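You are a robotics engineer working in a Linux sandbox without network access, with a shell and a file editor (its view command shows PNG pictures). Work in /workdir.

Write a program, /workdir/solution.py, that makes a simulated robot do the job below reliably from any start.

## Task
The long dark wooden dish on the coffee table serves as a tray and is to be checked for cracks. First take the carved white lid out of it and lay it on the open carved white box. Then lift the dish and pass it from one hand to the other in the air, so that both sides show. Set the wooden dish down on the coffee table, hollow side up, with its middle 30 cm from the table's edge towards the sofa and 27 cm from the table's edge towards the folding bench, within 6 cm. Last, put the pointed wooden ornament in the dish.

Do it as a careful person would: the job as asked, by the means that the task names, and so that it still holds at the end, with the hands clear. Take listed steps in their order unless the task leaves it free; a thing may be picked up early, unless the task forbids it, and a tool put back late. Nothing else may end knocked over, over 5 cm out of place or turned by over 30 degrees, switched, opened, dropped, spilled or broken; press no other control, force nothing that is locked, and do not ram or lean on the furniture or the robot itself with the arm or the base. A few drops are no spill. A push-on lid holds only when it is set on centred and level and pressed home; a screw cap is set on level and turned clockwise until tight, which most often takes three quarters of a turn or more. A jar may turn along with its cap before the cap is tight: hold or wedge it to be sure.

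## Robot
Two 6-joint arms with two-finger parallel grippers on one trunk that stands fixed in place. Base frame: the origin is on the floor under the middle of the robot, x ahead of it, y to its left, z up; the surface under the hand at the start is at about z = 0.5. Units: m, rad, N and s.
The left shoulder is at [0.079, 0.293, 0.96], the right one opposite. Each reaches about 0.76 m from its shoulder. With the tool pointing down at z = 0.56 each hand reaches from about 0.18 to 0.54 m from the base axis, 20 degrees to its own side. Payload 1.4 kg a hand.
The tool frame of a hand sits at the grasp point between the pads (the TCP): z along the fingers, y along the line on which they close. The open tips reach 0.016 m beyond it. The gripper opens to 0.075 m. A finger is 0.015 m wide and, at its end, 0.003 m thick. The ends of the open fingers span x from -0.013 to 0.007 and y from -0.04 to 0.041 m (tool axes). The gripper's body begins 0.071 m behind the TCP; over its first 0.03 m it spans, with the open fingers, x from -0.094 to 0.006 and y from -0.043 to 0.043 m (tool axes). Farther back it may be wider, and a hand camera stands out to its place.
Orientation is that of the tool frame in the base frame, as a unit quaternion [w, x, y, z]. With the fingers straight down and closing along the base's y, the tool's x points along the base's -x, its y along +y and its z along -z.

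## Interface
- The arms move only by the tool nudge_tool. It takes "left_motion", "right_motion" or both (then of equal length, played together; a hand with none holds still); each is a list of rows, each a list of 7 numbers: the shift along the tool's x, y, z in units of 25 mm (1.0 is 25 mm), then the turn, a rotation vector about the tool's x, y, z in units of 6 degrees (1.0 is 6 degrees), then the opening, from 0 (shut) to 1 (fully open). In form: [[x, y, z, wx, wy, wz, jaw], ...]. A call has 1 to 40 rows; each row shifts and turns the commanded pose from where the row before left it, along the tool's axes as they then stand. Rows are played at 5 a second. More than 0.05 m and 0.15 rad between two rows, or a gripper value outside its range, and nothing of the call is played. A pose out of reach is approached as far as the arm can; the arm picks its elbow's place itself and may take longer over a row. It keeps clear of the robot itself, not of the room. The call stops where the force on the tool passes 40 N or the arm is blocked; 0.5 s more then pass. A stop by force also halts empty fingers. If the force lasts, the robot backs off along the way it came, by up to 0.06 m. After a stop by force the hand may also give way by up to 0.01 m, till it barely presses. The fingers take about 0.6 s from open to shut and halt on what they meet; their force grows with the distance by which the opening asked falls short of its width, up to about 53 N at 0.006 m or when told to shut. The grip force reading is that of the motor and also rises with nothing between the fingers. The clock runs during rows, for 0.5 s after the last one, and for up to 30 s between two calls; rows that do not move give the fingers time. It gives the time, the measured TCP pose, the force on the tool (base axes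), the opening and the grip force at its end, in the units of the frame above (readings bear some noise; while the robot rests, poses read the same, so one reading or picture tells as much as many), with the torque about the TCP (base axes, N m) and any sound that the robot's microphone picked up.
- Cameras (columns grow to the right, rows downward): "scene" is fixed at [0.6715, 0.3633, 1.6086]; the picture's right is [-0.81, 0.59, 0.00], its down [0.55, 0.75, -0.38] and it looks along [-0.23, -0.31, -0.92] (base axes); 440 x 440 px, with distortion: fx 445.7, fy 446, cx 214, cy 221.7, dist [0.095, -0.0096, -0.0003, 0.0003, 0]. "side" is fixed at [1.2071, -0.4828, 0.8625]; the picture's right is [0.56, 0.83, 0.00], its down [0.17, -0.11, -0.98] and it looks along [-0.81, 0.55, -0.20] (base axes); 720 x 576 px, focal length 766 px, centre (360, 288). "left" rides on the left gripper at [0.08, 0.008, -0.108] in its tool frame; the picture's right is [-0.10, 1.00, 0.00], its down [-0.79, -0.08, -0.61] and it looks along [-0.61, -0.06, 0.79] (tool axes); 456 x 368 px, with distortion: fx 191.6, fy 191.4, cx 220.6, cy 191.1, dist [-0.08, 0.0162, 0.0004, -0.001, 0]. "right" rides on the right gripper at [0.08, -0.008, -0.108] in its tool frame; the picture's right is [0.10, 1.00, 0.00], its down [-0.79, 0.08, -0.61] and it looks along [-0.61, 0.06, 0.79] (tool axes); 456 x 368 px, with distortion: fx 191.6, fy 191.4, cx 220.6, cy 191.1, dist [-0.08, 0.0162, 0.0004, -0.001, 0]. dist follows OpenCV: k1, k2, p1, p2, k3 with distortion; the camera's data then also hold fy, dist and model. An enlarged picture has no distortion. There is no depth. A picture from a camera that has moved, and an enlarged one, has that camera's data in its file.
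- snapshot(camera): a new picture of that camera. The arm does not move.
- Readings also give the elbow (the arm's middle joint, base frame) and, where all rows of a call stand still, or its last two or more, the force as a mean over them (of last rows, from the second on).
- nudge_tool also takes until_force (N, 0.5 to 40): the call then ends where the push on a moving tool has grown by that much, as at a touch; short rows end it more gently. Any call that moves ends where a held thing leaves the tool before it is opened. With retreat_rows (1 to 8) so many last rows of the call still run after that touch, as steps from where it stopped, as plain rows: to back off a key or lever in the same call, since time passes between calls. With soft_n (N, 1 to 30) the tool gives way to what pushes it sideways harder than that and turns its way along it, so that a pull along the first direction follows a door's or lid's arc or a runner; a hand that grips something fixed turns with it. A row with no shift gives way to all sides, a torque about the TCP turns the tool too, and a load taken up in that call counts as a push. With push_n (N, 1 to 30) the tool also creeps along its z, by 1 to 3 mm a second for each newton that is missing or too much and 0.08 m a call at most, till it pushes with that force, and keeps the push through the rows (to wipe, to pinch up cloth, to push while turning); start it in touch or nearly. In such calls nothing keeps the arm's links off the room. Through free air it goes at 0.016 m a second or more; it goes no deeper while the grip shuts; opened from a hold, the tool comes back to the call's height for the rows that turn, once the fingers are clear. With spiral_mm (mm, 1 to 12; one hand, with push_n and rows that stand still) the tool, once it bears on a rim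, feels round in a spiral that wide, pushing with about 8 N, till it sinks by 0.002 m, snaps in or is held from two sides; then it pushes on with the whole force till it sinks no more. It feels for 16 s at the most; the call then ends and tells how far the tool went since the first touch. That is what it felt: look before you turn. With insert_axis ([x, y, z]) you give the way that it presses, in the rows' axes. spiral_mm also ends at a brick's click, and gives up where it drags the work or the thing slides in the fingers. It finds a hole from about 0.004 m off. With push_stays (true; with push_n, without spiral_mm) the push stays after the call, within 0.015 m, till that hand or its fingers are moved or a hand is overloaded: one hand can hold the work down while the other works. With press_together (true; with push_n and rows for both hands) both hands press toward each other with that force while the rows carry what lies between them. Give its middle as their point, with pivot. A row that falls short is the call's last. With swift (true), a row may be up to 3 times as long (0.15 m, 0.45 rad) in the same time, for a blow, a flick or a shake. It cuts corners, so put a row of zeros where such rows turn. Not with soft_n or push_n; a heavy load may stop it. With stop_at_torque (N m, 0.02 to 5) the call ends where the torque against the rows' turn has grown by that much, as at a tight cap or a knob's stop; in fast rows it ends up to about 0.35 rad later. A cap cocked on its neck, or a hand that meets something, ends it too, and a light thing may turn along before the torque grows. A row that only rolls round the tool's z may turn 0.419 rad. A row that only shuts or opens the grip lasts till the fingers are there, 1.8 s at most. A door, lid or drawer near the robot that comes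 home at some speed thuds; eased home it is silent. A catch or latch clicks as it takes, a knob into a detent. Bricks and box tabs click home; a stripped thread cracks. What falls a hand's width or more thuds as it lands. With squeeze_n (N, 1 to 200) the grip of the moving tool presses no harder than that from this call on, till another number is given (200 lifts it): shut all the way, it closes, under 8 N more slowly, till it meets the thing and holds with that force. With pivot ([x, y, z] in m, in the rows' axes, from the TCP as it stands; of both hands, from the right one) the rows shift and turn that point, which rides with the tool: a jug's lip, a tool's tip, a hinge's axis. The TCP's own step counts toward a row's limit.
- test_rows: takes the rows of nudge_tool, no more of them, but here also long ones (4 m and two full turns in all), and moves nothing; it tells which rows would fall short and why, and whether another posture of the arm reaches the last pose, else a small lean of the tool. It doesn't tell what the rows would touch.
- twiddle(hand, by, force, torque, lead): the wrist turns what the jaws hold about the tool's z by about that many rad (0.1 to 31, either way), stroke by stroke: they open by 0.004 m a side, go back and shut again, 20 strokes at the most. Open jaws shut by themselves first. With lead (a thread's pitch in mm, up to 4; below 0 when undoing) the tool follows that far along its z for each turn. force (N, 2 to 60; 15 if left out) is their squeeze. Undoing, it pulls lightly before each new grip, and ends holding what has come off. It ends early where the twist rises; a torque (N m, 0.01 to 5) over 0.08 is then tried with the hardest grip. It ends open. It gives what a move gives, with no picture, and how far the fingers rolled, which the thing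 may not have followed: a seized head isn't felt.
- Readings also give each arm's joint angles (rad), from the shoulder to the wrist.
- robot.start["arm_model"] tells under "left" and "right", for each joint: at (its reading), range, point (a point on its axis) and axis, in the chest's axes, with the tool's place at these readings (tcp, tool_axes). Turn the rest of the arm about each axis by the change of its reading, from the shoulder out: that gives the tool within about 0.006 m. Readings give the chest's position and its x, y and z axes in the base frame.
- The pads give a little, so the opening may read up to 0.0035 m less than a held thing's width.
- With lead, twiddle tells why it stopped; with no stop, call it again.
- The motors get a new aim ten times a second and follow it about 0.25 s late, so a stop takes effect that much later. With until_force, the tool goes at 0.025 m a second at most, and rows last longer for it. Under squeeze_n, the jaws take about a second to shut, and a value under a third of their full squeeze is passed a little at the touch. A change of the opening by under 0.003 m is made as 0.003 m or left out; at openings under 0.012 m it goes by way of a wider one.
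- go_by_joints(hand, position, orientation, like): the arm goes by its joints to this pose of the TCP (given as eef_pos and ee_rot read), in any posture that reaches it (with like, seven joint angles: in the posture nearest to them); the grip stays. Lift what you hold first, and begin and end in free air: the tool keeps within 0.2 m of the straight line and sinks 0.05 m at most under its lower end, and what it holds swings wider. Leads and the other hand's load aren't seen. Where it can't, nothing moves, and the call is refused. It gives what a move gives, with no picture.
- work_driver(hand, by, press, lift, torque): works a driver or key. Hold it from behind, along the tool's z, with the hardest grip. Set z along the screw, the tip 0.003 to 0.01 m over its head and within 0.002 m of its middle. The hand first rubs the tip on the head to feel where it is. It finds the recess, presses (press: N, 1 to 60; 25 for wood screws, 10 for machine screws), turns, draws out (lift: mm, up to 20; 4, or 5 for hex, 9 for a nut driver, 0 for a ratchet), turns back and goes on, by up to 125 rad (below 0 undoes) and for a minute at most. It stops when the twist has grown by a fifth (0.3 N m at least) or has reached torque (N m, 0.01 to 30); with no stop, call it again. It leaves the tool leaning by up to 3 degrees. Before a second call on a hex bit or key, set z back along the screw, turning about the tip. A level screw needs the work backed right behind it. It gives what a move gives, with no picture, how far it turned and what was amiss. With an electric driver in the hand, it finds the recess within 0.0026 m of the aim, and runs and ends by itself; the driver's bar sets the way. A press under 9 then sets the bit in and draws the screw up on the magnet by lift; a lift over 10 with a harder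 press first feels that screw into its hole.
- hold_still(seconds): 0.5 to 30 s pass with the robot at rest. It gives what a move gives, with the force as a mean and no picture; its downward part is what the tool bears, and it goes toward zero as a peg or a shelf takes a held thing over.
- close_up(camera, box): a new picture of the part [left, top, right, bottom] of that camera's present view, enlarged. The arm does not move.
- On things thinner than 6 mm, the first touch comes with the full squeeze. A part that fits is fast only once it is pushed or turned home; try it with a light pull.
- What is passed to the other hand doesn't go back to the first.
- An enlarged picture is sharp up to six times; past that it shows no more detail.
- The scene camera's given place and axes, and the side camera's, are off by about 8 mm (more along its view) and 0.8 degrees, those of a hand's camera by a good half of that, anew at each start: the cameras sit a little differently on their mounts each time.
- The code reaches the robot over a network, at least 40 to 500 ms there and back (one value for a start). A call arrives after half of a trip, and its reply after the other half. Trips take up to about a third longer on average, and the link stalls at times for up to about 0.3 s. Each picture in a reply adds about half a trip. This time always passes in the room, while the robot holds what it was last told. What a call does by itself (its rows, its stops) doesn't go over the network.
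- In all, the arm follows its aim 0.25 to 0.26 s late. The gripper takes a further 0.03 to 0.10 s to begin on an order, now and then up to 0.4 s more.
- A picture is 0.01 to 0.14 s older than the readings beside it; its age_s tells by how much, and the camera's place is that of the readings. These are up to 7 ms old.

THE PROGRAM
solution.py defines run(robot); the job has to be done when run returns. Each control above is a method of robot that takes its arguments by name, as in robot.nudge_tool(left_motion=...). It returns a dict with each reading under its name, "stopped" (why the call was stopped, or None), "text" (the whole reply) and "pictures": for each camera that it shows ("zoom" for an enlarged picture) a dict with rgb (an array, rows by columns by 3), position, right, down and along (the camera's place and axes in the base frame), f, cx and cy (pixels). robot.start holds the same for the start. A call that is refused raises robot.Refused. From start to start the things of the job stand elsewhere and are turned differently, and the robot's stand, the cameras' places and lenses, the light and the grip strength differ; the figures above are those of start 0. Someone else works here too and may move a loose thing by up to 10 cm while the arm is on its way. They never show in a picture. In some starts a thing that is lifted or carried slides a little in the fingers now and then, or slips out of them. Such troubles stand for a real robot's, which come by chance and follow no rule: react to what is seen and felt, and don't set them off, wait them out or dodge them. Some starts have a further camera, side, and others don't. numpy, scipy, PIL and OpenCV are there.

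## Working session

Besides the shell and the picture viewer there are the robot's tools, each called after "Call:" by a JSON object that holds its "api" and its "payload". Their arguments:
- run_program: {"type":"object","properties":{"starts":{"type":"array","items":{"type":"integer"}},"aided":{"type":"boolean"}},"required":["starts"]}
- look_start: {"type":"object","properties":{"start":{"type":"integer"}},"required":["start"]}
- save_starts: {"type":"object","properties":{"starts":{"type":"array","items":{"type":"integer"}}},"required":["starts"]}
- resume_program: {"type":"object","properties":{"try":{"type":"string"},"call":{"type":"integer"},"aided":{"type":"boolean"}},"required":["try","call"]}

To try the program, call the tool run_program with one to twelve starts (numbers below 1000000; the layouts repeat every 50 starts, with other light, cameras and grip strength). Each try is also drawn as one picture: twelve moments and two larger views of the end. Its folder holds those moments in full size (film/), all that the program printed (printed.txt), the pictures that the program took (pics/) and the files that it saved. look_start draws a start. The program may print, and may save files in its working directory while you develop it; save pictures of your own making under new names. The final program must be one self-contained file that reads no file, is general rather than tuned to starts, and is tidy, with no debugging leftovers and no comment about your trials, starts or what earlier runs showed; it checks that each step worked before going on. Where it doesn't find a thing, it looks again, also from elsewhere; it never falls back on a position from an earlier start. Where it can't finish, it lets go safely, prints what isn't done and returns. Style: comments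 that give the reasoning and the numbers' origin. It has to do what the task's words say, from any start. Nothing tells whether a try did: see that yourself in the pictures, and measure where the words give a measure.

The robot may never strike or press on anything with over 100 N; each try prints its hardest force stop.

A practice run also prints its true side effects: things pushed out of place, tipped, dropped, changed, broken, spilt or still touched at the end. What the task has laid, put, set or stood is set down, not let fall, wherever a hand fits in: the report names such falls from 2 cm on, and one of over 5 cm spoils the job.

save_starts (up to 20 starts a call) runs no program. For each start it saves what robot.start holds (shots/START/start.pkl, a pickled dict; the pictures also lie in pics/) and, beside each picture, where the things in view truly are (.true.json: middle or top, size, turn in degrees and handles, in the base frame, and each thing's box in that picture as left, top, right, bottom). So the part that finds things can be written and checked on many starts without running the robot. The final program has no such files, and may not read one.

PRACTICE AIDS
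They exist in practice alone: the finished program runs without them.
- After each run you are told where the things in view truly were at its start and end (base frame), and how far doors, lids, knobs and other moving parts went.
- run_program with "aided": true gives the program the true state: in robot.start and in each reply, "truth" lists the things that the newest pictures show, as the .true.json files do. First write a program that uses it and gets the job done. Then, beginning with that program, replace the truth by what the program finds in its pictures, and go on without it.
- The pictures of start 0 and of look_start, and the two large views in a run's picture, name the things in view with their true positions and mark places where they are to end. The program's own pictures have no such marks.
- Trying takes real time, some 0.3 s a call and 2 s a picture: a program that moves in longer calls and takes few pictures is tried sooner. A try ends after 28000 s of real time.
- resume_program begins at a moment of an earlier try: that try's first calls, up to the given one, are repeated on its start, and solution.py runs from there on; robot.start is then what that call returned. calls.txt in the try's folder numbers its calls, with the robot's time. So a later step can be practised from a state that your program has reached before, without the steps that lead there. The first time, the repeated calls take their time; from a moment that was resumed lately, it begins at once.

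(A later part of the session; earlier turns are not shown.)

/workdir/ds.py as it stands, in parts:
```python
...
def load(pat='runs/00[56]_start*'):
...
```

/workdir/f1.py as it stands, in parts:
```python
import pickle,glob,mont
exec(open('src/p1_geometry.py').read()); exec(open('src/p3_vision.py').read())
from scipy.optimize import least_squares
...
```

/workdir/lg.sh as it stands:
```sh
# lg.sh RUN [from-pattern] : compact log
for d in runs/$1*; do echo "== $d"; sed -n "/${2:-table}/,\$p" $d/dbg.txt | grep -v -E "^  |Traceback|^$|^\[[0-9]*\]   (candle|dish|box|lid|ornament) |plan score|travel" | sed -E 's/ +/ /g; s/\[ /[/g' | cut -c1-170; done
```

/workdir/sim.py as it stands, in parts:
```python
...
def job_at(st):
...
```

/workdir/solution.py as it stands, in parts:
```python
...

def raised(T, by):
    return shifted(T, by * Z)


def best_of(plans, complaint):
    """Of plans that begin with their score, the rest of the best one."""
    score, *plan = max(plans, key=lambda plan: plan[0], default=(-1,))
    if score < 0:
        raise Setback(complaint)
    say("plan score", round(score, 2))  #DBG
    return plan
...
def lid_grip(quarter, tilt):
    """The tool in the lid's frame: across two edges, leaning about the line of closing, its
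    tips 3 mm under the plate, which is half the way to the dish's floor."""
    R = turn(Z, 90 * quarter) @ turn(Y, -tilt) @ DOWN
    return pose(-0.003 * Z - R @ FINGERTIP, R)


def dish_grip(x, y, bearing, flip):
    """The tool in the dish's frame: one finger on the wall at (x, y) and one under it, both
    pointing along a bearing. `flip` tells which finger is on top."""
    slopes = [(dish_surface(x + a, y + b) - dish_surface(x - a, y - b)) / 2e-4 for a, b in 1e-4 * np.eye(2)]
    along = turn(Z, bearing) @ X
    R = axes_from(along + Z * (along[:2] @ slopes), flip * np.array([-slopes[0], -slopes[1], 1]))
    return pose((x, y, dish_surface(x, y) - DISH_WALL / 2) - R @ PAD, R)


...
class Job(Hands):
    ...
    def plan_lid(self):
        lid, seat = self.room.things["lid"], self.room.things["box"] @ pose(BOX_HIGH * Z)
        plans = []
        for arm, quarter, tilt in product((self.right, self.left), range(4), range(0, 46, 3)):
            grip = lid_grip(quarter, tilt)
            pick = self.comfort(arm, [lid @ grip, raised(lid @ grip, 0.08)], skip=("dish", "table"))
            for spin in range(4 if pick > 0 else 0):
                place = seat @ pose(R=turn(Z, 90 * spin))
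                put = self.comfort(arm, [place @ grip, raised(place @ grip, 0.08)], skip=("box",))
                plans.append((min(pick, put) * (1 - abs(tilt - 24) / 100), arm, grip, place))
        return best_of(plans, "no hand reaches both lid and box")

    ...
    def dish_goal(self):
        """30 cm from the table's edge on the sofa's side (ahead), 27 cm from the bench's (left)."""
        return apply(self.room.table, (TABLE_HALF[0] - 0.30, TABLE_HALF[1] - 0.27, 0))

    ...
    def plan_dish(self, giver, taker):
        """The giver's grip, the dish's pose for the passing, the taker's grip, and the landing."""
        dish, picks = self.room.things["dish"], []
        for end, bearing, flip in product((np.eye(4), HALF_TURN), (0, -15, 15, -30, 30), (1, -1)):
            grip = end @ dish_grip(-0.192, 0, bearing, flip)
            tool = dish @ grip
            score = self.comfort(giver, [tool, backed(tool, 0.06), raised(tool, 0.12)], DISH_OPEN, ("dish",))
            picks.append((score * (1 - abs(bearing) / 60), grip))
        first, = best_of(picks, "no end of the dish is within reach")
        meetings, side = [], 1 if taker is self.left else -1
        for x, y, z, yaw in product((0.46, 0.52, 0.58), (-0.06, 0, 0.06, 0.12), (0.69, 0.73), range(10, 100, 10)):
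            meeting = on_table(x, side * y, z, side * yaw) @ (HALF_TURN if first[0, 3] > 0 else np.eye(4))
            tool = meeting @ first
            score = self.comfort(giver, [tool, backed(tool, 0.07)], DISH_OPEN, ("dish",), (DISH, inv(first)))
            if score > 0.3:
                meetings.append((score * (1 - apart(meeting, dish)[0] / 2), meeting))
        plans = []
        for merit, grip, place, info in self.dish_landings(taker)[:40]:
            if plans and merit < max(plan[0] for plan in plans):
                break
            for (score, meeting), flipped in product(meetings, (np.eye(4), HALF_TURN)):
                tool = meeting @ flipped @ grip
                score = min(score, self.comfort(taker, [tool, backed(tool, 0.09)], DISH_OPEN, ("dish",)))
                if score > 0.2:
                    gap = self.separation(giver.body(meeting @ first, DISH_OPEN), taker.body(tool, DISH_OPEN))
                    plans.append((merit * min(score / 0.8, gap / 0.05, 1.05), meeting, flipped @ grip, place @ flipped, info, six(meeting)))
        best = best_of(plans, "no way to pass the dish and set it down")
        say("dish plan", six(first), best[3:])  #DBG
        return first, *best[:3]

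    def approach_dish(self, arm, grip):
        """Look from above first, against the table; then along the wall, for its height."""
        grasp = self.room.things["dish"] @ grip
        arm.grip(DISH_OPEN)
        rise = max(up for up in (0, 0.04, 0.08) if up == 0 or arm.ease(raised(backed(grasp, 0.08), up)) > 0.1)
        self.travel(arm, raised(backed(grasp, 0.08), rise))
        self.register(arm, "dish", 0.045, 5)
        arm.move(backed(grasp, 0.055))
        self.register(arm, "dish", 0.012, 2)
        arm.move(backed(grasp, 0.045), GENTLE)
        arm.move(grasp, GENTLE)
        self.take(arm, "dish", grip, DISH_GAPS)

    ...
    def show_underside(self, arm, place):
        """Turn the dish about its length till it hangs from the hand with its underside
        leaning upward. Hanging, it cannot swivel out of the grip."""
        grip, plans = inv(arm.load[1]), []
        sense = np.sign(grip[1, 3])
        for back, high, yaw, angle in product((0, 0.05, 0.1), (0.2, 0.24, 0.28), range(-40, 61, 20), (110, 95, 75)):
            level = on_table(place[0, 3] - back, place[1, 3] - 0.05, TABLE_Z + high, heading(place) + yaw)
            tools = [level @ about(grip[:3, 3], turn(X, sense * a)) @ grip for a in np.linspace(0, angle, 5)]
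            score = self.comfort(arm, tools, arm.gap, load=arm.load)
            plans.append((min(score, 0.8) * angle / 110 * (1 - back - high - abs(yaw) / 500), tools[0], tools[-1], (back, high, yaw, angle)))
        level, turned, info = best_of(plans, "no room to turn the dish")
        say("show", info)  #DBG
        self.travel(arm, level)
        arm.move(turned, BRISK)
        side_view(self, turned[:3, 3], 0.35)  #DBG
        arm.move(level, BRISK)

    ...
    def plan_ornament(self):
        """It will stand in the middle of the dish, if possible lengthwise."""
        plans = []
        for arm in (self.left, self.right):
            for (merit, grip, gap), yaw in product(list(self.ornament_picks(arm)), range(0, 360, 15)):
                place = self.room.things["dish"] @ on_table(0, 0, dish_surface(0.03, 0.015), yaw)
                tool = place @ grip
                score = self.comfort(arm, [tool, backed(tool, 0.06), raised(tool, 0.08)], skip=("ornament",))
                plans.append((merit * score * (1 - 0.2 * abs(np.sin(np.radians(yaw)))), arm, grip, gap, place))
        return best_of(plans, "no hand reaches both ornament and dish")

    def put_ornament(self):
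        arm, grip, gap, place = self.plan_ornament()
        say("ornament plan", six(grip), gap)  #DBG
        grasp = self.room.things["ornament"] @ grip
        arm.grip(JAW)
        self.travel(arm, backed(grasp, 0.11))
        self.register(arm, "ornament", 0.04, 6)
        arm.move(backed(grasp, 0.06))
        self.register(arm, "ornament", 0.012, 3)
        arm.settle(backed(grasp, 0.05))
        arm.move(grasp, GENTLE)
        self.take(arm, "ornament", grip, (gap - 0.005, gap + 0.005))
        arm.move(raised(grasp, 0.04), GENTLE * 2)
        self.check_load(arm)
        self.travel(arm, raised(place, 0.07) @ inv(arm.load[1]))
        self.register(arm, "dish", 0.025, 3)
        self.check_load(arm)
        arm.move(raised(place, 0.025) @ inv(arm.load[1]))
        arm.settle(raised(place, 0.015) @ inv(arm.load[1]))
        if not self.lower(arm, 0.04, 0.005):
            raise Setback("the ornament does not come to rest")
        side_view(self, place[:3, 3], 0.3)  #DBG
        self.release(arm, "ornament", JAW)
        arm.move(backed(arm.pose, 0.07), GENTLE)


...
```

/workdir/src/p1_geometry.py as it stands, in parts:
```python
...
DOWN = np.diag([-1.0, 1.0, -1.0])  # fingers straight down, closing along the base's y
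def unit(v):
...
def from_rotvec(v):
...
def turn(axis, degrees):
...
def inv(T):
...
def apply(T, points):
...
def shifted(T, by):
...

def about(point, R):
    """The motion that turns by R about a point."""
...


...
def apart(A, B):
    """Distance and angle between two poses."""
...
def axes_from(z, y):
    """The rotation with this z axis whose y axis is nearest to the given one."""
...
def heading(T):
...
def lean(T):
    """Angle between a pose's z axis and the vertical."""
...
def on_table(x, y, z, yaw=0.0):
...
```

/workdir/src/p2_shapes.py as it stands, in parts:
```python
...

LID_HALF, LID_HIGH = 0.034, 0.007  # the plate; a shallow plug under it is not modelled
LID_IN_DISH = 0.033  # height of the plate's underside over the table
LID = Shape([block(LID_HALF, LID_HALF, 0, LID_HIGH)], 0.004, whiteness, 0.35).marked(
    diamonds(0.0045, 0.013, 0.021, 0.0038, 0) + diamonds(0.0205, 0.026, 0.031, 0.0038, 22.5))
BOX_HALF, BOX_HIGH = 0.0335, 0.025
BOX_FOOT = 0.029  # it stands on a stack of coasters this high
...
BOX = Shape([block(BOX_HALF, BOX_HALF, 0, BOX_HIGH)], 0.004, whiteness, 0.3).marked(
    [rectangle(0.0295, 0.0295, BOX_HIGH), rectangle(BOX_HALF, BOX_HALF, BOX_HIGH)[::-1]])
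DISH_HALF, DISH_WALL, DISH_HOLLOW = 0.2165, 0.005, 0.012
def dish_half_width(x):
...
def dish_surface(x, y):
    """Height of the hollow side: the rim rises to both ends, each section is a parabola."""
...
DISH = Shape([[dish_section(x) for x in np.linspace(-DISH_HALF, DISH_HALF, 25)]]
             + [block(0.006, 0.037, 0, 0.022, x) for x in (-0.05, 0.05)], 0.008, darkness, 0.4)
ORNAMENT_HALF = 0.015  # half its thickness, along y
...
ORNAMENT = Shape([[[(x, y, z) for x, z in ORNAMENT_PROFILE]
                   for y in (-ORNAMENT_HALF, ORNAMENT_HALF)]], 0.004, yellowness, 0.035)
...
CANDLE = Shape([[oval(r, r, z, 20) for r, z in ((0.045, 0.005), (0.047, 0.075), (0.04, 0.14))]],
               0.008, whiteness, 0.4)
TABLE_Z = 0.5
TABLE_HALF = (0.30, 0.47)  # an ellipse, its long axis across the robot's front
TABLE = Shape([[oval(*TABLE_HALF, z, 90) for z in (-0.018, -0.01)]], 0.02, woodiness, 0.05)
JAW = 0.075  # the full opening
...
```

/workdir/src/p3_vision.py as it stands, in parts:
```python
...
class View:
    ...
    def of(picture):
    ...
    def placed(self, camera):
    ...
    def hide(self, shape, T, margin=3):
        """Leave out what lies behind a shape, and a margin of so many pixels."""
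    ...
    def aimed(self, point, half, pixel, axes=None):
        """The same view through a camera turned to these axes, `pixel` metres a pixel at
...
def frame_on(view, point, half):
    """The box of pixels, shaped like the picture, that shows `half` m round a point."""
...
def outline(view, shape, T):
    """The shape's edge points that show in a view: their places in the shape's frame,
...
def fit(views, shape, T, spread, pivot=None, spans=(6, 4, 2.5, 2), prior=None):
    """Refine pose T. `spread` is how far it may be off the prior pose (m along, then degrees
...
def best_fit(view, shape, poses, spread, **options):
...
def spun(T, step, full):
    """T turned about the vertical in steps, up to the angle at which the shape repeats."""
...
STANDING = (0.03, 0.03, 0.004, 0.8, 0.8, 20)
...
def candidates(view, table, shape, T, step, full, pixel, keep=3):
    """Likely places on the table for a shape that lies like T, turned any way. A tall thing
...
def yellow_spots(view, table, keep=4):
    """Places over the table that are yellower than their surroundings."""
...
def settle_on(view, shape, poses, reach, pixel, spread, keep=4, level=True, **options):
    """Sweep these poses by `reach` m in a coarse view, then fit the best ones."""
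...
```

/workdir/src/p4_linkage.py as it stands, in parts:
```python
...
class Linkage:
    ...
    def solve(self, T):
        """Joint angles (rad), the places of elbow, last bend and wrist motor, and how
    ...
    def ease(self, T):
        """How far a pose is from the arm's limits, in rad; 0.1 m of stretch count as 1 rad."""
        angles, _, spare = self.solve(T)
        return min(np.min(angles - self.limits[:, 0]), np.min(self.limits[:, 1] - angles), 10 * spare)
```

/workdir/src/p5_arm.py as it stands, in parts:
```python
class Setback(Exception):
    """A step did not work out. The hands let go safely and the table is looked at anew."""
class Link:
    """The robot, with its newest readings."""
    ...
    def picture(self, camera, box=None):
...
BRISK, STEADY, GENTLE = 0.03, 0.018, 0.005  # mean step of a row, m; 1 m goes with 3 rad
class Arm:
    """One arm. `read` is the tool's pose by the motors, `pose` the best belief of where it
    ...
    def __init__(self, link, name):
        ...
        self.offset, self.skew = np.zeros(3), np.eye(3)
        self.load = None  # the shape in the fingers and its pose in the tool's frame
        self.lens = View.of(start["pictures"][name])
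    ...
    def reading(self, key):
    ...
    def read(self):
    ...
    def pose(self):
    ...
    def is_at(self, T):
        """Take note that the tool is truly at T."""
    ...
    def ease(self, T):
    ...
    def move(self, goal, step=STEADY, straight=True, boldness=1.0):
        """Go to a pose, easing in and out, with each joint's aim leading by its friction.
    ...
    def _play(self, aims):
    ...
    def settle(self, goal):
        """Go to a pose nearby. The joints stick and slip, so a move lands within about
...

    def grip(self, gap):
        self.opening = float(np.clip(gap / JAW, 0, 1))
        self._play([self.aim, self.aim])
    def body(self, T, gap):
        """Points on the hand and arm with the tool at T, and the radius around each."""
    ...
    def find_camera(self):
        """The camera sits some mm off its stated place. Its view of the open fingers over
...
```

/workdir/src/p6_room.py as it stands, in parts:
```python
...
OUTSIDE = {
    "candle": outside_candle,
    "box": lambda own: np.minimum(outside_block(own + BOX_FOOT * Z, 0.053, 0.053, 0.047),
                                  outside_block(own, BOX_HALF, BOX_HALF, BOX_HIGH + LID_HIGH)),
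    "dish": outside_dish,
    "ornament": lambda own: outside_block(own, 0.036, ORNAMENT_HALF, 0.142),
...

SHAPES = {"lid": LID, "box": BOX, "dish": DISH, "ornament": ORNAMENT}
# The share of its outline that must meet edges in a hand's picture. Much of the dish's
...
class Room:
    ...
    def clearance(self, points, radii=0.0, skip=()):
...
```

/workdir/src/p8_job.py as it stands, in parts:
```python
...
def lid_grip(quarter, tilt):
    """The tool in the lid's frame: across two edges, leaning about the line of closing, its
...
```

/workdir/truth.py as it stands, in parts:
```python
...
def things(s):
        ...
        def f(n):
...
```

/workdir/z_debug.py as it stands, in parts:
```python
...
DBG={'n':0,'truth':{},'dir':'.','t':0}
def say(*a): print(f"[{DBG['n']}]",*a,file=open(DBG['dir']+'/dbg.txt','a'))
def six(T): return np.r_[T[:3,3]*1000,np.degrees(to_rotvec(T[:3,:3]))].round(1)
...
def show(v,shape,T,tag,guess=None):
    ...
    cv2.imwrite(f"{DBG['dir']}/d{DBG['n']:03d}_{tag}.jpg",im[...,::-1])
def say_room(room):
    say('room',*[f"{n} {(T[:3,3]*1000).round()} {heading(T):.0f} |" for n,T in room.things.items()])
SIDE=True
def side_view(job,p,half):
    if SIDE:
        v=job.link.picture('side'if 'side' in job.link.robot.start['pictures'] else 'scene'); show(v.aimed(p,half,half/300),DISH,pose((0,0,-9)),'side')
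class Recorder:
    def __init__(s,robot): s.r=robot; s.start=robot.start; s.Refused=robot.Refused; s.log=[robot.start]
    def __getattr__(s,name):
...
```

```bash
cd /workdir
cat > t11.py <<'EOF'
import sim
from sim import *
log=pickle.load(open(sys.argv[1]+'/rec.pkl','rb')); name=sys.argv[2]; a,b=map(int,sys.argv[3:5])
class S: start=log[0]
arm=Arm(Link(S),name); aim=arm.read
for i in range(1,min(b+1,len(log))):
    n,k,r=log[i]
    if n!='nudge_tool' or name+'_motion' not in k: continue
    for row in k[name+'_motion']: aim=aim@pose(np.array(row[:3])*.025,from_rotvec(np.radians(6)*np.array(row[3:6])))
    arm.link.readings=r
    if i>=a:
        q,_,sp=arm.linkage.solve(aim); qm=np.array(r[name+'_joint angles'])[arm.linkage.used]
        print(i,len(k[name+'_motion']),'aim',(aim[:3,3]*1000).round(1),'got',((arm.read-aim)[:3,3]*1000).round(1),'q',q.round(3),'dq',((qm-q)*1000).round(0),'spare',round(sp,4),r[name+'_wrist_force'],r['stopped'] or '')
    if r['stopped']: aim=arm.read
EOF
python t11.py runs/015_start0 right 22 40; bash lg.sh 015_start0 room | head -20; python t11.py runs/012_start0 right 22 40
```

```text
22 1 aim [ 541.8 -115.2  546.2] got [2.9 0.1 6.3] q [ 0.383  1.487  1.312 -0.22   1.717  0.37 ] dq [ -3. -17.   6.   5.  -0.  -2.] spare 0.0723 [-3.6, -1.8, 3.8] 
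23 9 aim [ 543.  -120.4  594.6] got [ -8.6  -1.4 -11.1] q [ 0.376  1.32   1.441 -0.177  1.73   0.381] dq [ 1. 22.  2. -3. -7. -6.] spare 0.0903 [1.1, -0.6, -4.3] 
25 9 aim [ 537.  -122.8  722.8] got [ -5.4   0.3 -10. ] q [0.376 0.925 1.623 0.044 1.729 0.381] dq [ 3. 21. -3.  5. -6. -2.] spare 0.1184 [5.9, 2.6, -5.2] 
26 15 aim [444.9 107.3 728.1] got [-0.8 -1.4  1.7] q [0.875 1.23  0.924 0.621 1.932 0.646] dq [ -2. -12.  13.  -0.  -7.   0.] spare 0.0298 [-8.2, -10.3, 2.1] 
27 6 aim [449.8 108.3 647.5] got [-3.6 -2.7  1.9] q [0.866 1.436 0.84  0.483 1.918 0.632] dq [  3. -19.  31.  -1.   5.   5.] spare 0.023 [-4.8, -4.7, 3.2] 
29 4 aim [440.6 117.1 594.4] got [-1.  -3.7 -0.5] q [0.884 1.657 0.588 0.538 1.911 0.676] dq [ -3. -18.  42. -20.   2.  -6.] spare 0.0078 [-1.3, -4.8, 0.4] 
31 4 aim [443.5 113.9 578.9] got [-4.6 -4.1 -6. ] q [0.876 1.746 0.466 0.575 1.911 0.677] dq [  2.  -6.  35. -13.  -2.  -0.] spare 0.0033 [1.9, 2.2, -1.9] 
32 3 aim [445.3 117.9 586.9] got [ -6.9  -7.6 -12.5] q [0.882 1.718 0.495 0.56  1.922 0.668] dq [-1. 22.  1.  9. -4.  9.] spare 0.0042 [5.9, 6.8, -6.1] 
33 3 aim [447.  122.2 593.2] got [ -6.7  -9.9 -14.3] q [0.882 1.698 0.512 0.548 1.913 0.668] dq [-2. 19. 13.  2.  2.  4.] spare 0.0048 [5.9, 6.0, -5.0] 
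34 2 aim [447.8 123.  594.9] got [ -7.2  -9.1 -14.1] q [0.884 1.695 0.513 0.548 1.922 0.675] dq [-3. 17. 16. -2. -6. -3.] spare 0.0048 [4.9, 6.2, -5.0] 
35 4 aim [441.9 118.3 571.8] got [12.2 11.6 19.7] q [0.883 1.82  0.341 0.618 1.911 0.675] dq [ -2. -64.  64. -58.   4.  -1.] spare 0.0007 [-4.1, -6.1, 6.3] 
36 1 aim [441.9 118.3 571.8] got [ 5.2 -1.3  2.6] q [0.883 1.82  0.341 0.618 1.911 0.675] dq [ -3. -45.  88. -58.  14.   2.] spare 0.0007 [6.0, 6.9, -5.9] stopped in row 1 (right hand): the force on the tool passed its limit at 40 N (the readings are from after the stop); the commanded pose is now the measured one
== runs/015_start0
[10] room candle [418. -28. 500.] -0 | dish [547. -127. 500.] 61 | box [445. 97. 529.] 12 | lid [547. -128. 533.] 1 | ornament [681. 154. 500.] 158 |
[14] right sees lid [4. -2.6 -2.1] [5.3 13.8 6.2] 0.96 200
[14] offset [-0.9 -8.1 -5. ] skew [2.3 2.6 -3.8]
[16] right sees lid [0.2 -0.1 0.3] [-0.2 1.6 1.1] 0.93 200
[16] offset [-0.6 -9.6 -6.1] skew [2.7 2.7 -3.7]
[22] gap 0.0675 52.9
[24] right holds [4.8 -0.9 -1. -5.9 -4.5 2.4] 0.90 177 0.0675
[28] right sees box [0.5 0.5 -1. ] [-3.9 8.6 -1.5] 0.78 208
[28] offset [2.5 -17. -4.5] skew [2.7 2.3 -4.8]
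[30] right holds [0.1 -0. -0.1 -0. -0.1 0. ] 0.83 177 0.0675
[35] at seat [16.8 13.4 19.8 2.5 -2.8 -0. ]
[36] STOPPED stopped in row 1 (right hand): the force on the tool passed its limit at 40 N (the readings are from after the stop); the commanded pose is now the measured 
<run_path>.Setback: the right arm was stopped: stopped in row 1 (right hand): the force on the tool passed its limit at 40 N (the readings are from after the stop); the c
[36] end time [48.6]
23 9 aim [ 540.4 -122.4  723.7] got [ -3.7  -0.1 -10.4] q [0.363 0.969 1.493 0.206 1.696 0.383] dq [ 2. 24. -4. -2. -5. -6.] spare 0.098 [3.0, 1.7, -3.3] 
24 10 aim [445.5 108.4 751.5] got [-2.3 -0.6  0. ] q [0.851 1.106 1.088 0.506 1.851 0.64 ] dq [  1.  -5.   6.   4. -10.  -3.] spare 0.0456 [-4.2, -5.3, 0.2] 
25 9 aim [450.7 108.6 622.2] got [-2.9 -2.3  1.3] q [0.841 1.434 0.974 0.275 1.836 0.625] dq [  0. -12.  14.   9.  -2.   5.] spare 0.0343 [-4.7, -3.8, 3.7] 
27 5 aim [451.8 116.6 605.8] got [ 0.7 -0.   2.4] q [0.845 1.529 0.836 0.328 1.827 0.648] dq [-0. -5. -3.  9.  2. -2.] spare 0.0227 [-6.4, -6.9, 3.2] 
28 2 aim [456.1 117.7 613.7] got [-4.1 -4.1 -8.3] q [0.84  1.504 0.859 0.312 1.824 0.648] dq [  1.  21. -16.  20.   5.  -2.] spare 0.0245 [3.3, 1.9, -2.7] 
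29 2 aim [454.3 120.5 615.8] got [ -6.8  -6.9 -13.6] q [0.845 1.494 0.874 0.301 1.822 0.65 ] dq [  0.  30. -14.  18.  -2.  -2.] spare 0.0257 [9.3, 9.7, -8.1] 
30 3 aim [462.3 122.5 623.5] got [-10.3  -9.1 -17.3] q [0.84  1.488 0.86  0.301 1.833 0.641] dq [ 1. 27.  6. 11. -4.  5.] spare 0.0246 [2.0, 3.2, -4.0] 
31 2 aim [458.9 124.8 624.1] got [ -6.9  -7.3 -14. ] q [0.845 1.488 0.854 0.314 1.825 0.648] dq [-2. 23. -1.  7. -3. -2.] spare 0.0241 [-0.1, -1.8, -2.5] 
33 7 aim [461.3 115.5 591.1] got [ 4.   7.2 10.5] q [0.819 1.748 0.408 0.591 1.78  0.634] dq [  3. -27.  21. -19.   2.   5.] spare 0.0018 [-8.5, -8.5, 4.7] 
34 5 aim [453.4 109.8 579.3] got [0.8 2.4 4.2] q [0.824 1.778 0.388 0.613 1.79  0.643] dq [  2. -24.  34. -18.   1.   5.] spare 0.0014 [-19.1, -19.9, 15.2] 
35 3 aim [458.3 113.  585.2] got [-18.4 -16.2 -22.7] q [0.82  1.779 0.364 0.618 1.782 0.636] dq [ 6.  6. 67. -2.  9. 12.] spare 0.001 [6.5, 7.1, -5.8] stopped in row 1 (right hand): the force on the tool passed its limit at 40 N (the readings are from after the stop); the commanded pose is now the measured one
```

```bash
cd /workdir && cat > t12.py <<'EOF'
import sim
from sim import *
seen=set()
for st in range(40):
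    top=tuple(truth.things(st)['coffee table']['top'][:2])
    if top in seen: continue
    seen.add(top); j=job_at(st); print('start',st,top)
    if top[1]<0.33 and top!=(0.47,0.23): continue
    lid,seat=j.room.things['lid'],j.room.things['box']@pose(BOX_HIGH*Z)
    for arm in (j.right,j.left):
      for q in range(4):
        for spin in range(4):
          row=[]
          for tilt in range(15,61,5):
            g=lid_grip(q,tilt); a=lid@g; b=seat@pose(R=turn(Z,90*spin))@g
            if min(arm.ease(a),arm.ease(b))>0:
                row.append(f"{tilt}: sp {arm.linkage.solve(a)[2]*1000:.0f}/{arm.linkage.solve(b)[2]*1000:.0f} e {min(arm.ease(a),arm.ease(b)):.2f} cl {j.clearance(arm,a,JAW,('dish','table'))*1000:.0f}/{j.clearance(arm,b,JAW,('box',))*1000:.0f}")
          if row and (top[1]>0.37 or q==0 and spin==0): print('  ',arm.name,q,spin,' | '.join(row))
EOF
python t12.py
```

```text
start 0 (0.47, 0.38)
   right 0 0 25: sp 48/10 e 0.10 cl 31/15 | 30: sp 64/25 e 0.25 cl 26/13 | 35: sp 79/38 e 0.38 cl 24/11 | 40: sp 91/50 e 0.50 cl 24/8 | 45: sp 101/59 e 0.54 cl 24/6 | 50: sp 108/67 e 0.53 cl 23/4 | 55: sp 112/73 e 0.50 cl 16/3 | 60: sp 113/76 e 0.45 cl 9/3
   right 0 1 30: sp 64/4 e 0.04 cl 26/-7 | 35: sp 79/13 e 0.13 cl 24/-6 | 40: sp 91/20 e 0.20 cl 24/-9 | 45: sp 101/26 e 0.26 cl 24/-12 | 50: sp 108/30 e 0.30 cl 23/-13 | 55: sp 112/33 e 0.33 cl 16/-13 | 60: sp 113/35 e 0.35 cl 9/-18
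   right 1 0 30: sp 14/4 e 0.04 cl 35/-7 | 35: sp 17/13 e 0.13 cl 41/-6 | 40: sp 17/20 e 0.17 cl 47/-9 | 45: sp 17/26 e 0.17 cl 54/-12 | 50: sp 15/30 e 0.15 cl 62/-13 | 55: sp 12/33 e 0.12 cl 70/-13 | 60: sp 7/35 e 0.07 cl 78/-18
   right 1 3 25: sp 11/10 e 0.10 cl 31/15 | 30: sp 14/25 e 0.14 cl 35/13 | 35: sp 17/38 e 0.17 cl 41/11 | 40: sp 17/50 e 0.17 cl 47/8 | 45: sp 17/59 e 0.17 cl 54/6 | 50: sp 15/67 e 0.15 cl 62/4 | 55: sp 12/73 e 0.12 cl 70/3 | 60: sp 7/76 e 0.07 cl 78/3
start 1 (0.42, 0.33)
   right 0 0 15: sp 71/45 e 0.45 cl 33/20 | 20: sp 90/61 e 0.61 cl 33/17 | 25: sp 107/77 e 0.67 cl 31/15 | 30: sp 123/91 e 0.69 cl 26/13 | 35: sp 136/103 e 0.68 cl 24/11 | 40: sp 147/114 e 0.66 cl 24/8 | 45: sp 155/122 e 0.63 cl 24/6 | 50: sp 161/128 e 0.50 cl 23/4 | 55: sp 163/132 e 0.34 cl 16/3 | 60: sp 161/133 e 0.20 cl 9/3
start 2 (0.42, 0.38)
   right 0 0 15: sp 55/9 e 0.09 cl 33/20 | 20: sp 73/24 e 0.24 cl 33/17 | 25: sp 90/39 e 0.39 cl 31/15 | 30: sp 105/53 e 0.53 cl 26/13 | 35: sp 119/65 e 0.60 cl 24/11 | 40: sp 130/75 e 0.61 cl 24/8 | 45: sp 138/84 e 0.61 cl 24/6 | 50: sp 144/91 e 0.58 cl 23/4 | 55: sp 147/95 e 0.47 cl 16/3 | 60: sp 146/97 e 0.32 cl 9/3
   right 0 1 15: sp 55/6 e 0.06 cl 33/1 | 20: sp 73/18 e 0.18 cl 33/-6 | 25: sp 90/30 e 0.30 cl 31/-6 | 30: sp 105/41 e 0.41 cl 26/-7 | 35: sp 119/50 e 0.50 cl 24/-6 | 40: sp 130/57 e 0.57 cl 24/-9 | 45: sp 138/64 e 0.57 cl 24/-12 | 50: sp 144/69 e 0.55 cl 23/-13 | 55: sp 147/72 e 0.47 cl 16/-13 | 60: sp 146/73 e 0.32 cl 9/-18
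   right 1 0 15: sp 45/6 e 0.06 cl 24/1 | 20: sp 51/18 e 0.18 cl 27/-6 | 25: sp 56/30 e 0.30 cl 31/-6 | 30: sp 60/41 e 0.41 cl 35/-7 | 35: sp 63/50 e 0.50 cl 41/-6 | 40: sp 64/57 e 0.55 cl 47/-9 | 45: sp 63/64 e 0.53 cl 54/-12 | 50: sp 61/69 e 0.50 cl 62/-13 | 55: sp 57/72 e 0.47 cl 70/-13 | 60: sp 53/73 e 0.43 cl 78/-18
   right 1 3 15: sp 45/9 e 0.09 cl 24/20 | 20: sp 51/24 e 0.24 cl 27/17 | 25: sp 56/39 e 0.39 cl 31/15 | 30: sp 60/53 e 0.53 cl 35/13 | 35: sp 63/65 e 0.56 cl 41/11 | 40: sp 64/75 e 0.55 cl 47/8 | 45: sp 63/84 e 0.53 cl 54/6 | 50: sp 61/91 e 0.50 cl 62/4 | 55: sp 57/95 e 0.47 cl 70/3 | 60: sp 53/97 e 0.43 cl 78/3
   right 3 1 15: sp 29/9 e 0.09 cl 47/20 | 20: sp 20/24 e 0.05 cl 42/17
   right 3 2 15: sp 29/6 e 0.06 cl 47/1 | 20: sp 20/18 e 0.05 cl 42/-6
   left 0 0 55: sp 2/196 e 0.02 cl 16/3 | 60: sp 5/194 e 0.05 cl 9/3
   left 0 3 55: sp 2/184 e 0.02 cl 16/44 | 60: sp 5/182 e 0.05 cl 9/30
   left 3 0 60: sp 2/182 e 0.02 cl 17/30
   left 3 1 60: sp 2/194 e 0.02 cl 17/3
start 3 (0.42, 0.28)
start 14 (0.47, 0.33)
   right 0 0 15: sp 26/11 e 0.11 cl 33/20 | 20: sp 45/29 e 0.29 cl 33/17 | 25: sp 63/45 e 0.45 cl 31/15 | 30: sp 80/60 e 0.60 cl 26/13 | 35: sp 94/74 e 0.61 cl 24/11 | 40: sp 107/86 e 0.61 cl 24/8 | 45: sp 116/95 e 0.59 cl 24/6 | 50: sp 123/103 e 0.56 cl 23/4 | 55: sp 127/108 e 0.51 cl 16/3 | 60: sp 128/110 e 0.37 cl 9/3
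start 25 (0.47, 0.28)
start 36 (0.42, 0.23)
```

```bash
cd /workdir && cp -r src src_015 && grep -h "candle \[" runs/01[0-5]*/dbg.txt | grep -v room | awk '{print $NF}' | tr '\n' ' ' && python - <<'EOF'
import re
p='src/p6_room.py'; s=open(p).read()
head=s[:s.index('SHAPES = {')]
s=head+'''SHAPES = {"candle": CANDLE, "dish": DISH, "lid": LID, "box": BOX, "ornament": ORNAMENT}
# The ornament on a level floor, its middle over the origin: upright, or on either face.
ORNAMENT_RESTS = [np.eye(4)] + [pose((0, 0.065 * side, ORNAMENT_HALF), turn(X, 90 * side)) for side in (1, -1)]


def levelled(T, z):
    return on_table(T[0, 3], T[1, 3], z, heading(T))


def level_distance(A, B):
    return np.linalg.norm(A[:2, 3] - B[:2, 3])


def over_dish(own, margin=0.0):
    """Which points, given in the dish's frame, lie within its outline."""
    x, y = np.abs(own[:, :2]).T
    return (x < DISH_HALF + margin) & (y < dish_half_width(x) + margin)


class FixedCamera:
    """The camera over the table. The table's top is level and its height is known, which
    corrects the camera's stated place in all but a shift along the table."""

    def __init__(self, link):
        self.link, self.whole, self.correction = link, None, np.eye(4)

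    def find_table(self):
        self.whole = self.link.picture("scene")
        found = find_table(self.whole)
        say("table", six(found.T), f"{found.share:.2f}")  #DBG
        if found.share < 0.3:
            raise Setback("the table is not found")
        table = levelled(found.T, TABLE_Z)
        self.correction = table @ inv(found.T)
        self.whole = self.whole.placed(self.correction @ self.whole.camera)
        return table

    def look(self, point=None, half=0.0):
        view = self.link.picture("scene", None if point is None else frame_on(self.whole, point, half))
        return view.placed(self.correction @ view.camera)


class Room:
    """The poses of the things. They count in the fixed camera's frame, which is up to
    25 mm off the robot's; each arm learns its own offset from what its camera sees."""

    def __init__(self):
        self.table, self.things, self.former = None, {}, {}

    def clearance(self, points, radii=0.0, skip=()):
        gaps = [OUTSIDE[name](apply(inv(T), points)) for name, T in self.things.items()
                if name in OUTSIDE and name not in skip]
        if "table" not in skip:
            gaps.append(points[:, 2] - TABLE_Z)
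        return np.min(np.min(gaps, axis=0) - radii)

    def search(self, look, names):
        """Find these things anew in the views that `look` gives, and return the missing
        ones. Those keep their last pose, as something to stay clear of."""
        whole, missing = look(), []
        for name in names:
            T = getattr(self, f"_find_{name}")(look, whole)
            if T is None:
                missing.append(name)
            else:
                self.things[name] = T
        say_room(self, missing)  #DBG
        return missing

    def _sightings(self, look, whole, name, height, step, full, pixel, enough):
        """Where a level thing shows, with the place it was seen from. Its last place is
        tried first, then the likely ones in the whole view, each in an enlarged picture."""
        shape, level = SHAPES[name], on_table(0, 0, TABLE_Z + height)

        def guesses():
            if name in self.things:
                yield levelled(self.things[name], min(self.things[name][2, 3], TABLE_Z + 0.055))
            yield from candidates(whole, self.table, shape, level, step, full, pixel)

        for T in guesses():
            view = look(apply(T, shape.middle), shape.radius + 0.04)
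            found = settle_on(view, shape, spun(T, step, full), 0.015, pixel / 2, STANDING)
            say(" ", name, six(found.T), f"{found.share:.2f}")  #DBG
            if found.share > enough:
                yield found.T, view.eye

    def _find_candle(self, look, whole):
        poses = candidates(whole, self.table, CANDLE, on_table(0, 0, TABLE_Z), 90, 90, 0.004, 4)
        found = best_fit(whole, CANDLE, poses, STANDING, spans=(3, 2, 2))
        say("  candle", six(found.T), f"{found.share:.2f}")  #DBG
        return levelled(found.T, TABLE_Z) if found.share > 0.3 else None

    def _find_dish(self, look, whole):
        for T, eye in self._sightings(look, whole, "dish", 0.0, 5, 180, 0.005, 0.5):
            return at_level(T, eye, TABLE_Z)

    def _find_lid(self, look, whole):
        for T, eye in self._sightings(look, whole, "lid", LID_IN_DISH, 10, 90, 0.0025, 0.6):
            on_box = at_level(T, eye, TABLE_Z + BOX_FOOT + BOX_HIGH)
            if "box" in self.things and level_distance(on_box, self.things["box"]) < BOX_HALF:
                return on_box
            return raised(self._rested(LID, at_level(T, eye, TABLE_Z + LID_IN_DISH), eye), LID_PLUG)

    def _find_box(self, look, whole):
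        box, lid = self.things.get("box"), self.things.get("lid")
        if box is not None and lid is not None and level_distance(lid, box) < 2 * BOX_HALF:
            return box  # the lid hides it
        for T, eye in self._sightings(look, whole, "box", BOX_FOOT, 10, 90, 0.0025, 0.6):
            if lid is None or level_distance(T, lid) > 2 * BOX_HALF:
                return at_level(T, eye, TABLE_Z + BOX_FOOT)

    def _find_ornament(self, look, whole):
        for spot in yellow_spots(whole, self.table):
            if "candle" in self.things and level_distance(pose(spot), self.things["candle"]) < 0.07:
                continue  # its wax is yellow too
            view, fits = look(spot, 0.13), []
            for rest in ORNAMENT_RESTS:
                poses = [on_table(*spot[:2], TABLE_Z + 0.01, yaw) @ rest for yaw in range(0, 360, 10)]
                T = settle_on(view, ORNAMENT, poses, 0.07, 0.0015, STANDING, keep=8).T @ inv(rest)
                T = self._rested(ORNAMENT, levelled(T, T[2, 3]) @ rest, view.eye)
                loose = 0.8 if lean(T @ inv(rest)) < 0.5 else 5  # in the dish it may lean
                fits.append(fit([view], ORNAMENT, T, (0.01, 0.01, 0.002, loose, loose, 10),
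                                apply(T, ORNAMENT.middle)))
            found = max(fits, key=lambda f: f.share)
            say("  ornament", six(found.T), [round(f.share, 2) for f in fits])  #DBG
            show(view, ORNAMENT, found.T, "findornament")  #DBG
            if found.share > 0.4:
                return found.T

    def _rested(self, shape, T, eye):
        """A level pose, moved along the line of sight and tilted onto the dish or table."""
        heights = apply(T, shape.corners)[:, 2]
        feet = shape.corners[heights < heights.min() + 0.003]
        ray = apply(T, shape.middle) - eye
        for _ in range(3):
            points, floor = apply(T, feet), np.full(len(feet), TABLE_Z)
            if "dish" in self.things:
                own = apply(inv(self.things["dish"]), points)
                inside = over_dish(own)
                floor[inside] += dish_surface(own[inside, 0], own[inside, 1])
            centre = points.mean(axis=0)
            basis = np.column_stack([(points - centre)[:, :2], np.ones(len(feet))])
            plane = np.linalg.lstsq(basis, floor - points[:, 2], rcond=None)[0]
            rise = plane[2] + np.max(floor - points[:, 2] - basis @ plane)
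            slope = np.clip((plane[1], -plane[0], 0), -0.4, 0.4)
            T = shifted(about(centre, from_rotvec(slope)) @ T, ray * rise / ray[2])
        return T
'''
s=s.replace('''def level_distance(A, B):''','''def at_level(T, eye, z):
    """A pose set level at a height, where the line of sight from `eye` meets it."""
    ray = T[:3, 3] - eye
    return levelled(shifted(T, ray * (z - T[2, 3]) / ray[2]), z)


def level_distance(A, B):''').replace("self.table, self.things, self.former = None, {}, {}","self.table, self.things = None, {}")
open(p,'w').write(s)

p='src/p1_geometry.py'; s=open(p).read()
s=s.replace('''def about(point, R):''','''def raised(T, by):
    return shifted(T, by * Z)


def backed(T, by):
    """A tool pose drawn back along its fingers."""
    return T @ pose((0, 0, -by))


def about(point, R):''')
open(p,'w').write(s)

p='src/p2_shapes.py'; s=open(p).read()
s=s.replace("LID_HALF, LID_HIGH = 0.034, 0.007  # the plate; a shallow plug under it is not modelled","LID_HALF, LID_HIGH, LID_PLUG = 0.034, 0.007, 0.002  # a plate with a shallow plug under it")
open(p,'w').write(s)

p='src/p4_linkage.py'; s=open(p).read()
s=s.replace('''        """How far a pose is from the arm's limits, in rad; 0.1 m of stretch count as 1 rad."""
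        angles, _, spare = self.solve(T)
        return min(np.min(angles - self.limits[:, 0]), np.min(self.limits[:, 1] - angles), 10 * spare)''','''        """How far a pose is from the arm's limits, in rad; 0.1 m of stretch count as 1 rad.
        In the last 12 mm of its stretch the arm jerks and its force reading runs wild."""
        angles, _, spare = self.solve(T)
        return min(*(angles - self.limits[:, 0]), *(self.limits[:, 1] - angles), 10 * (spare - 0.012))''')
open(p,'w').write(s)

p='src/p5_arm.py'; s=open(p).read()
s=s.replace("self.load = None  # the shape in the fingers and its pose in the tool's frame","self.load = None")
s=s.replace('''    def grip(self, gap):
''','''    def relieve(self, by):
        """Take back the depth by which the aim has been pushed into a support."""
        aim = self.aim
        self._play([aim, raised(aim, by)])
        self.aim = aim

    def grip(self, gap):
''')
open(p,'w').write(s)
EOF
cat > src/p7_hands.py <<'EOF'


# --------------------------------------------------------------------------------------
# Moving about, looking, taking and setting down with the hands.
# --------------------------------------------------------------------------------------

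FINGERTIP = np.array([0.0024, 0, 0.016])  # the middle of the fingers' ends, in the tool's frame
PAD = np.array([-0.005, 0, -0.002])  # the middle of the pads' last 35 mm
EMPTY = 0.002  # fingers that shut closer than this hold nothing
# The share of its outline that must meet edges in a hand's picture. Much of the dish's
# and the ornament's lies against shadow or wood; a match on clutter gets about half of this.
ENOUGH = {"lid": 0.6, "box": 0.5, "dish": 0.3, "ornament": 0.3}


class Load:
    """A thing in the fingers: its pose in the tool's frame, the gap that frees it, and
    where it can be set down if the step has to be given up."""

    def __init__(self, name, held, gap=JAW, home=None):
        self.name, self.shape, self.held, self.gap, self.home = name, SHAPES[name], held, gap, home

    def tool_for(self, T):
        return T @ inv(self.held)


def best_of(plans, complaint):
    """Of plans that begin with their score, the rest of the best one."""
    score, *plan = max(plans, key=lambda plan: plan[0], default=(-1,))
    if score < 0:
        raise Setback(complaint)
    say("plan score", round(score, 2))  #DBG
    return plan


class Hands:
    """Both arms, and moves that keep them clear of the things on the table."""

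    def __init__(self, robot):
        self.link = Link(robot)
        self.room, self.camera = Room(), FixedCamera(self.link)
        self.arms = self.right, self.left = Arm(self.link, "right"), Arm(self.link, "left")

    def comfort(self, arm, poses, gap=JAW, skip=(), load=None):
        """How well the worst of some poses suits: 1 is ample, that is 0.4 rad from the
        limits and 20 mm from things, and below 0 won't do."""
        least = min(1.0, *((arm.ease(T) - 0.1) / 0.3 for T in poses))
        for T in poses:
            if least > 0:
                least = min(least, self.clearance(arm, T, gap, skip, load) / 0.02)
        return least

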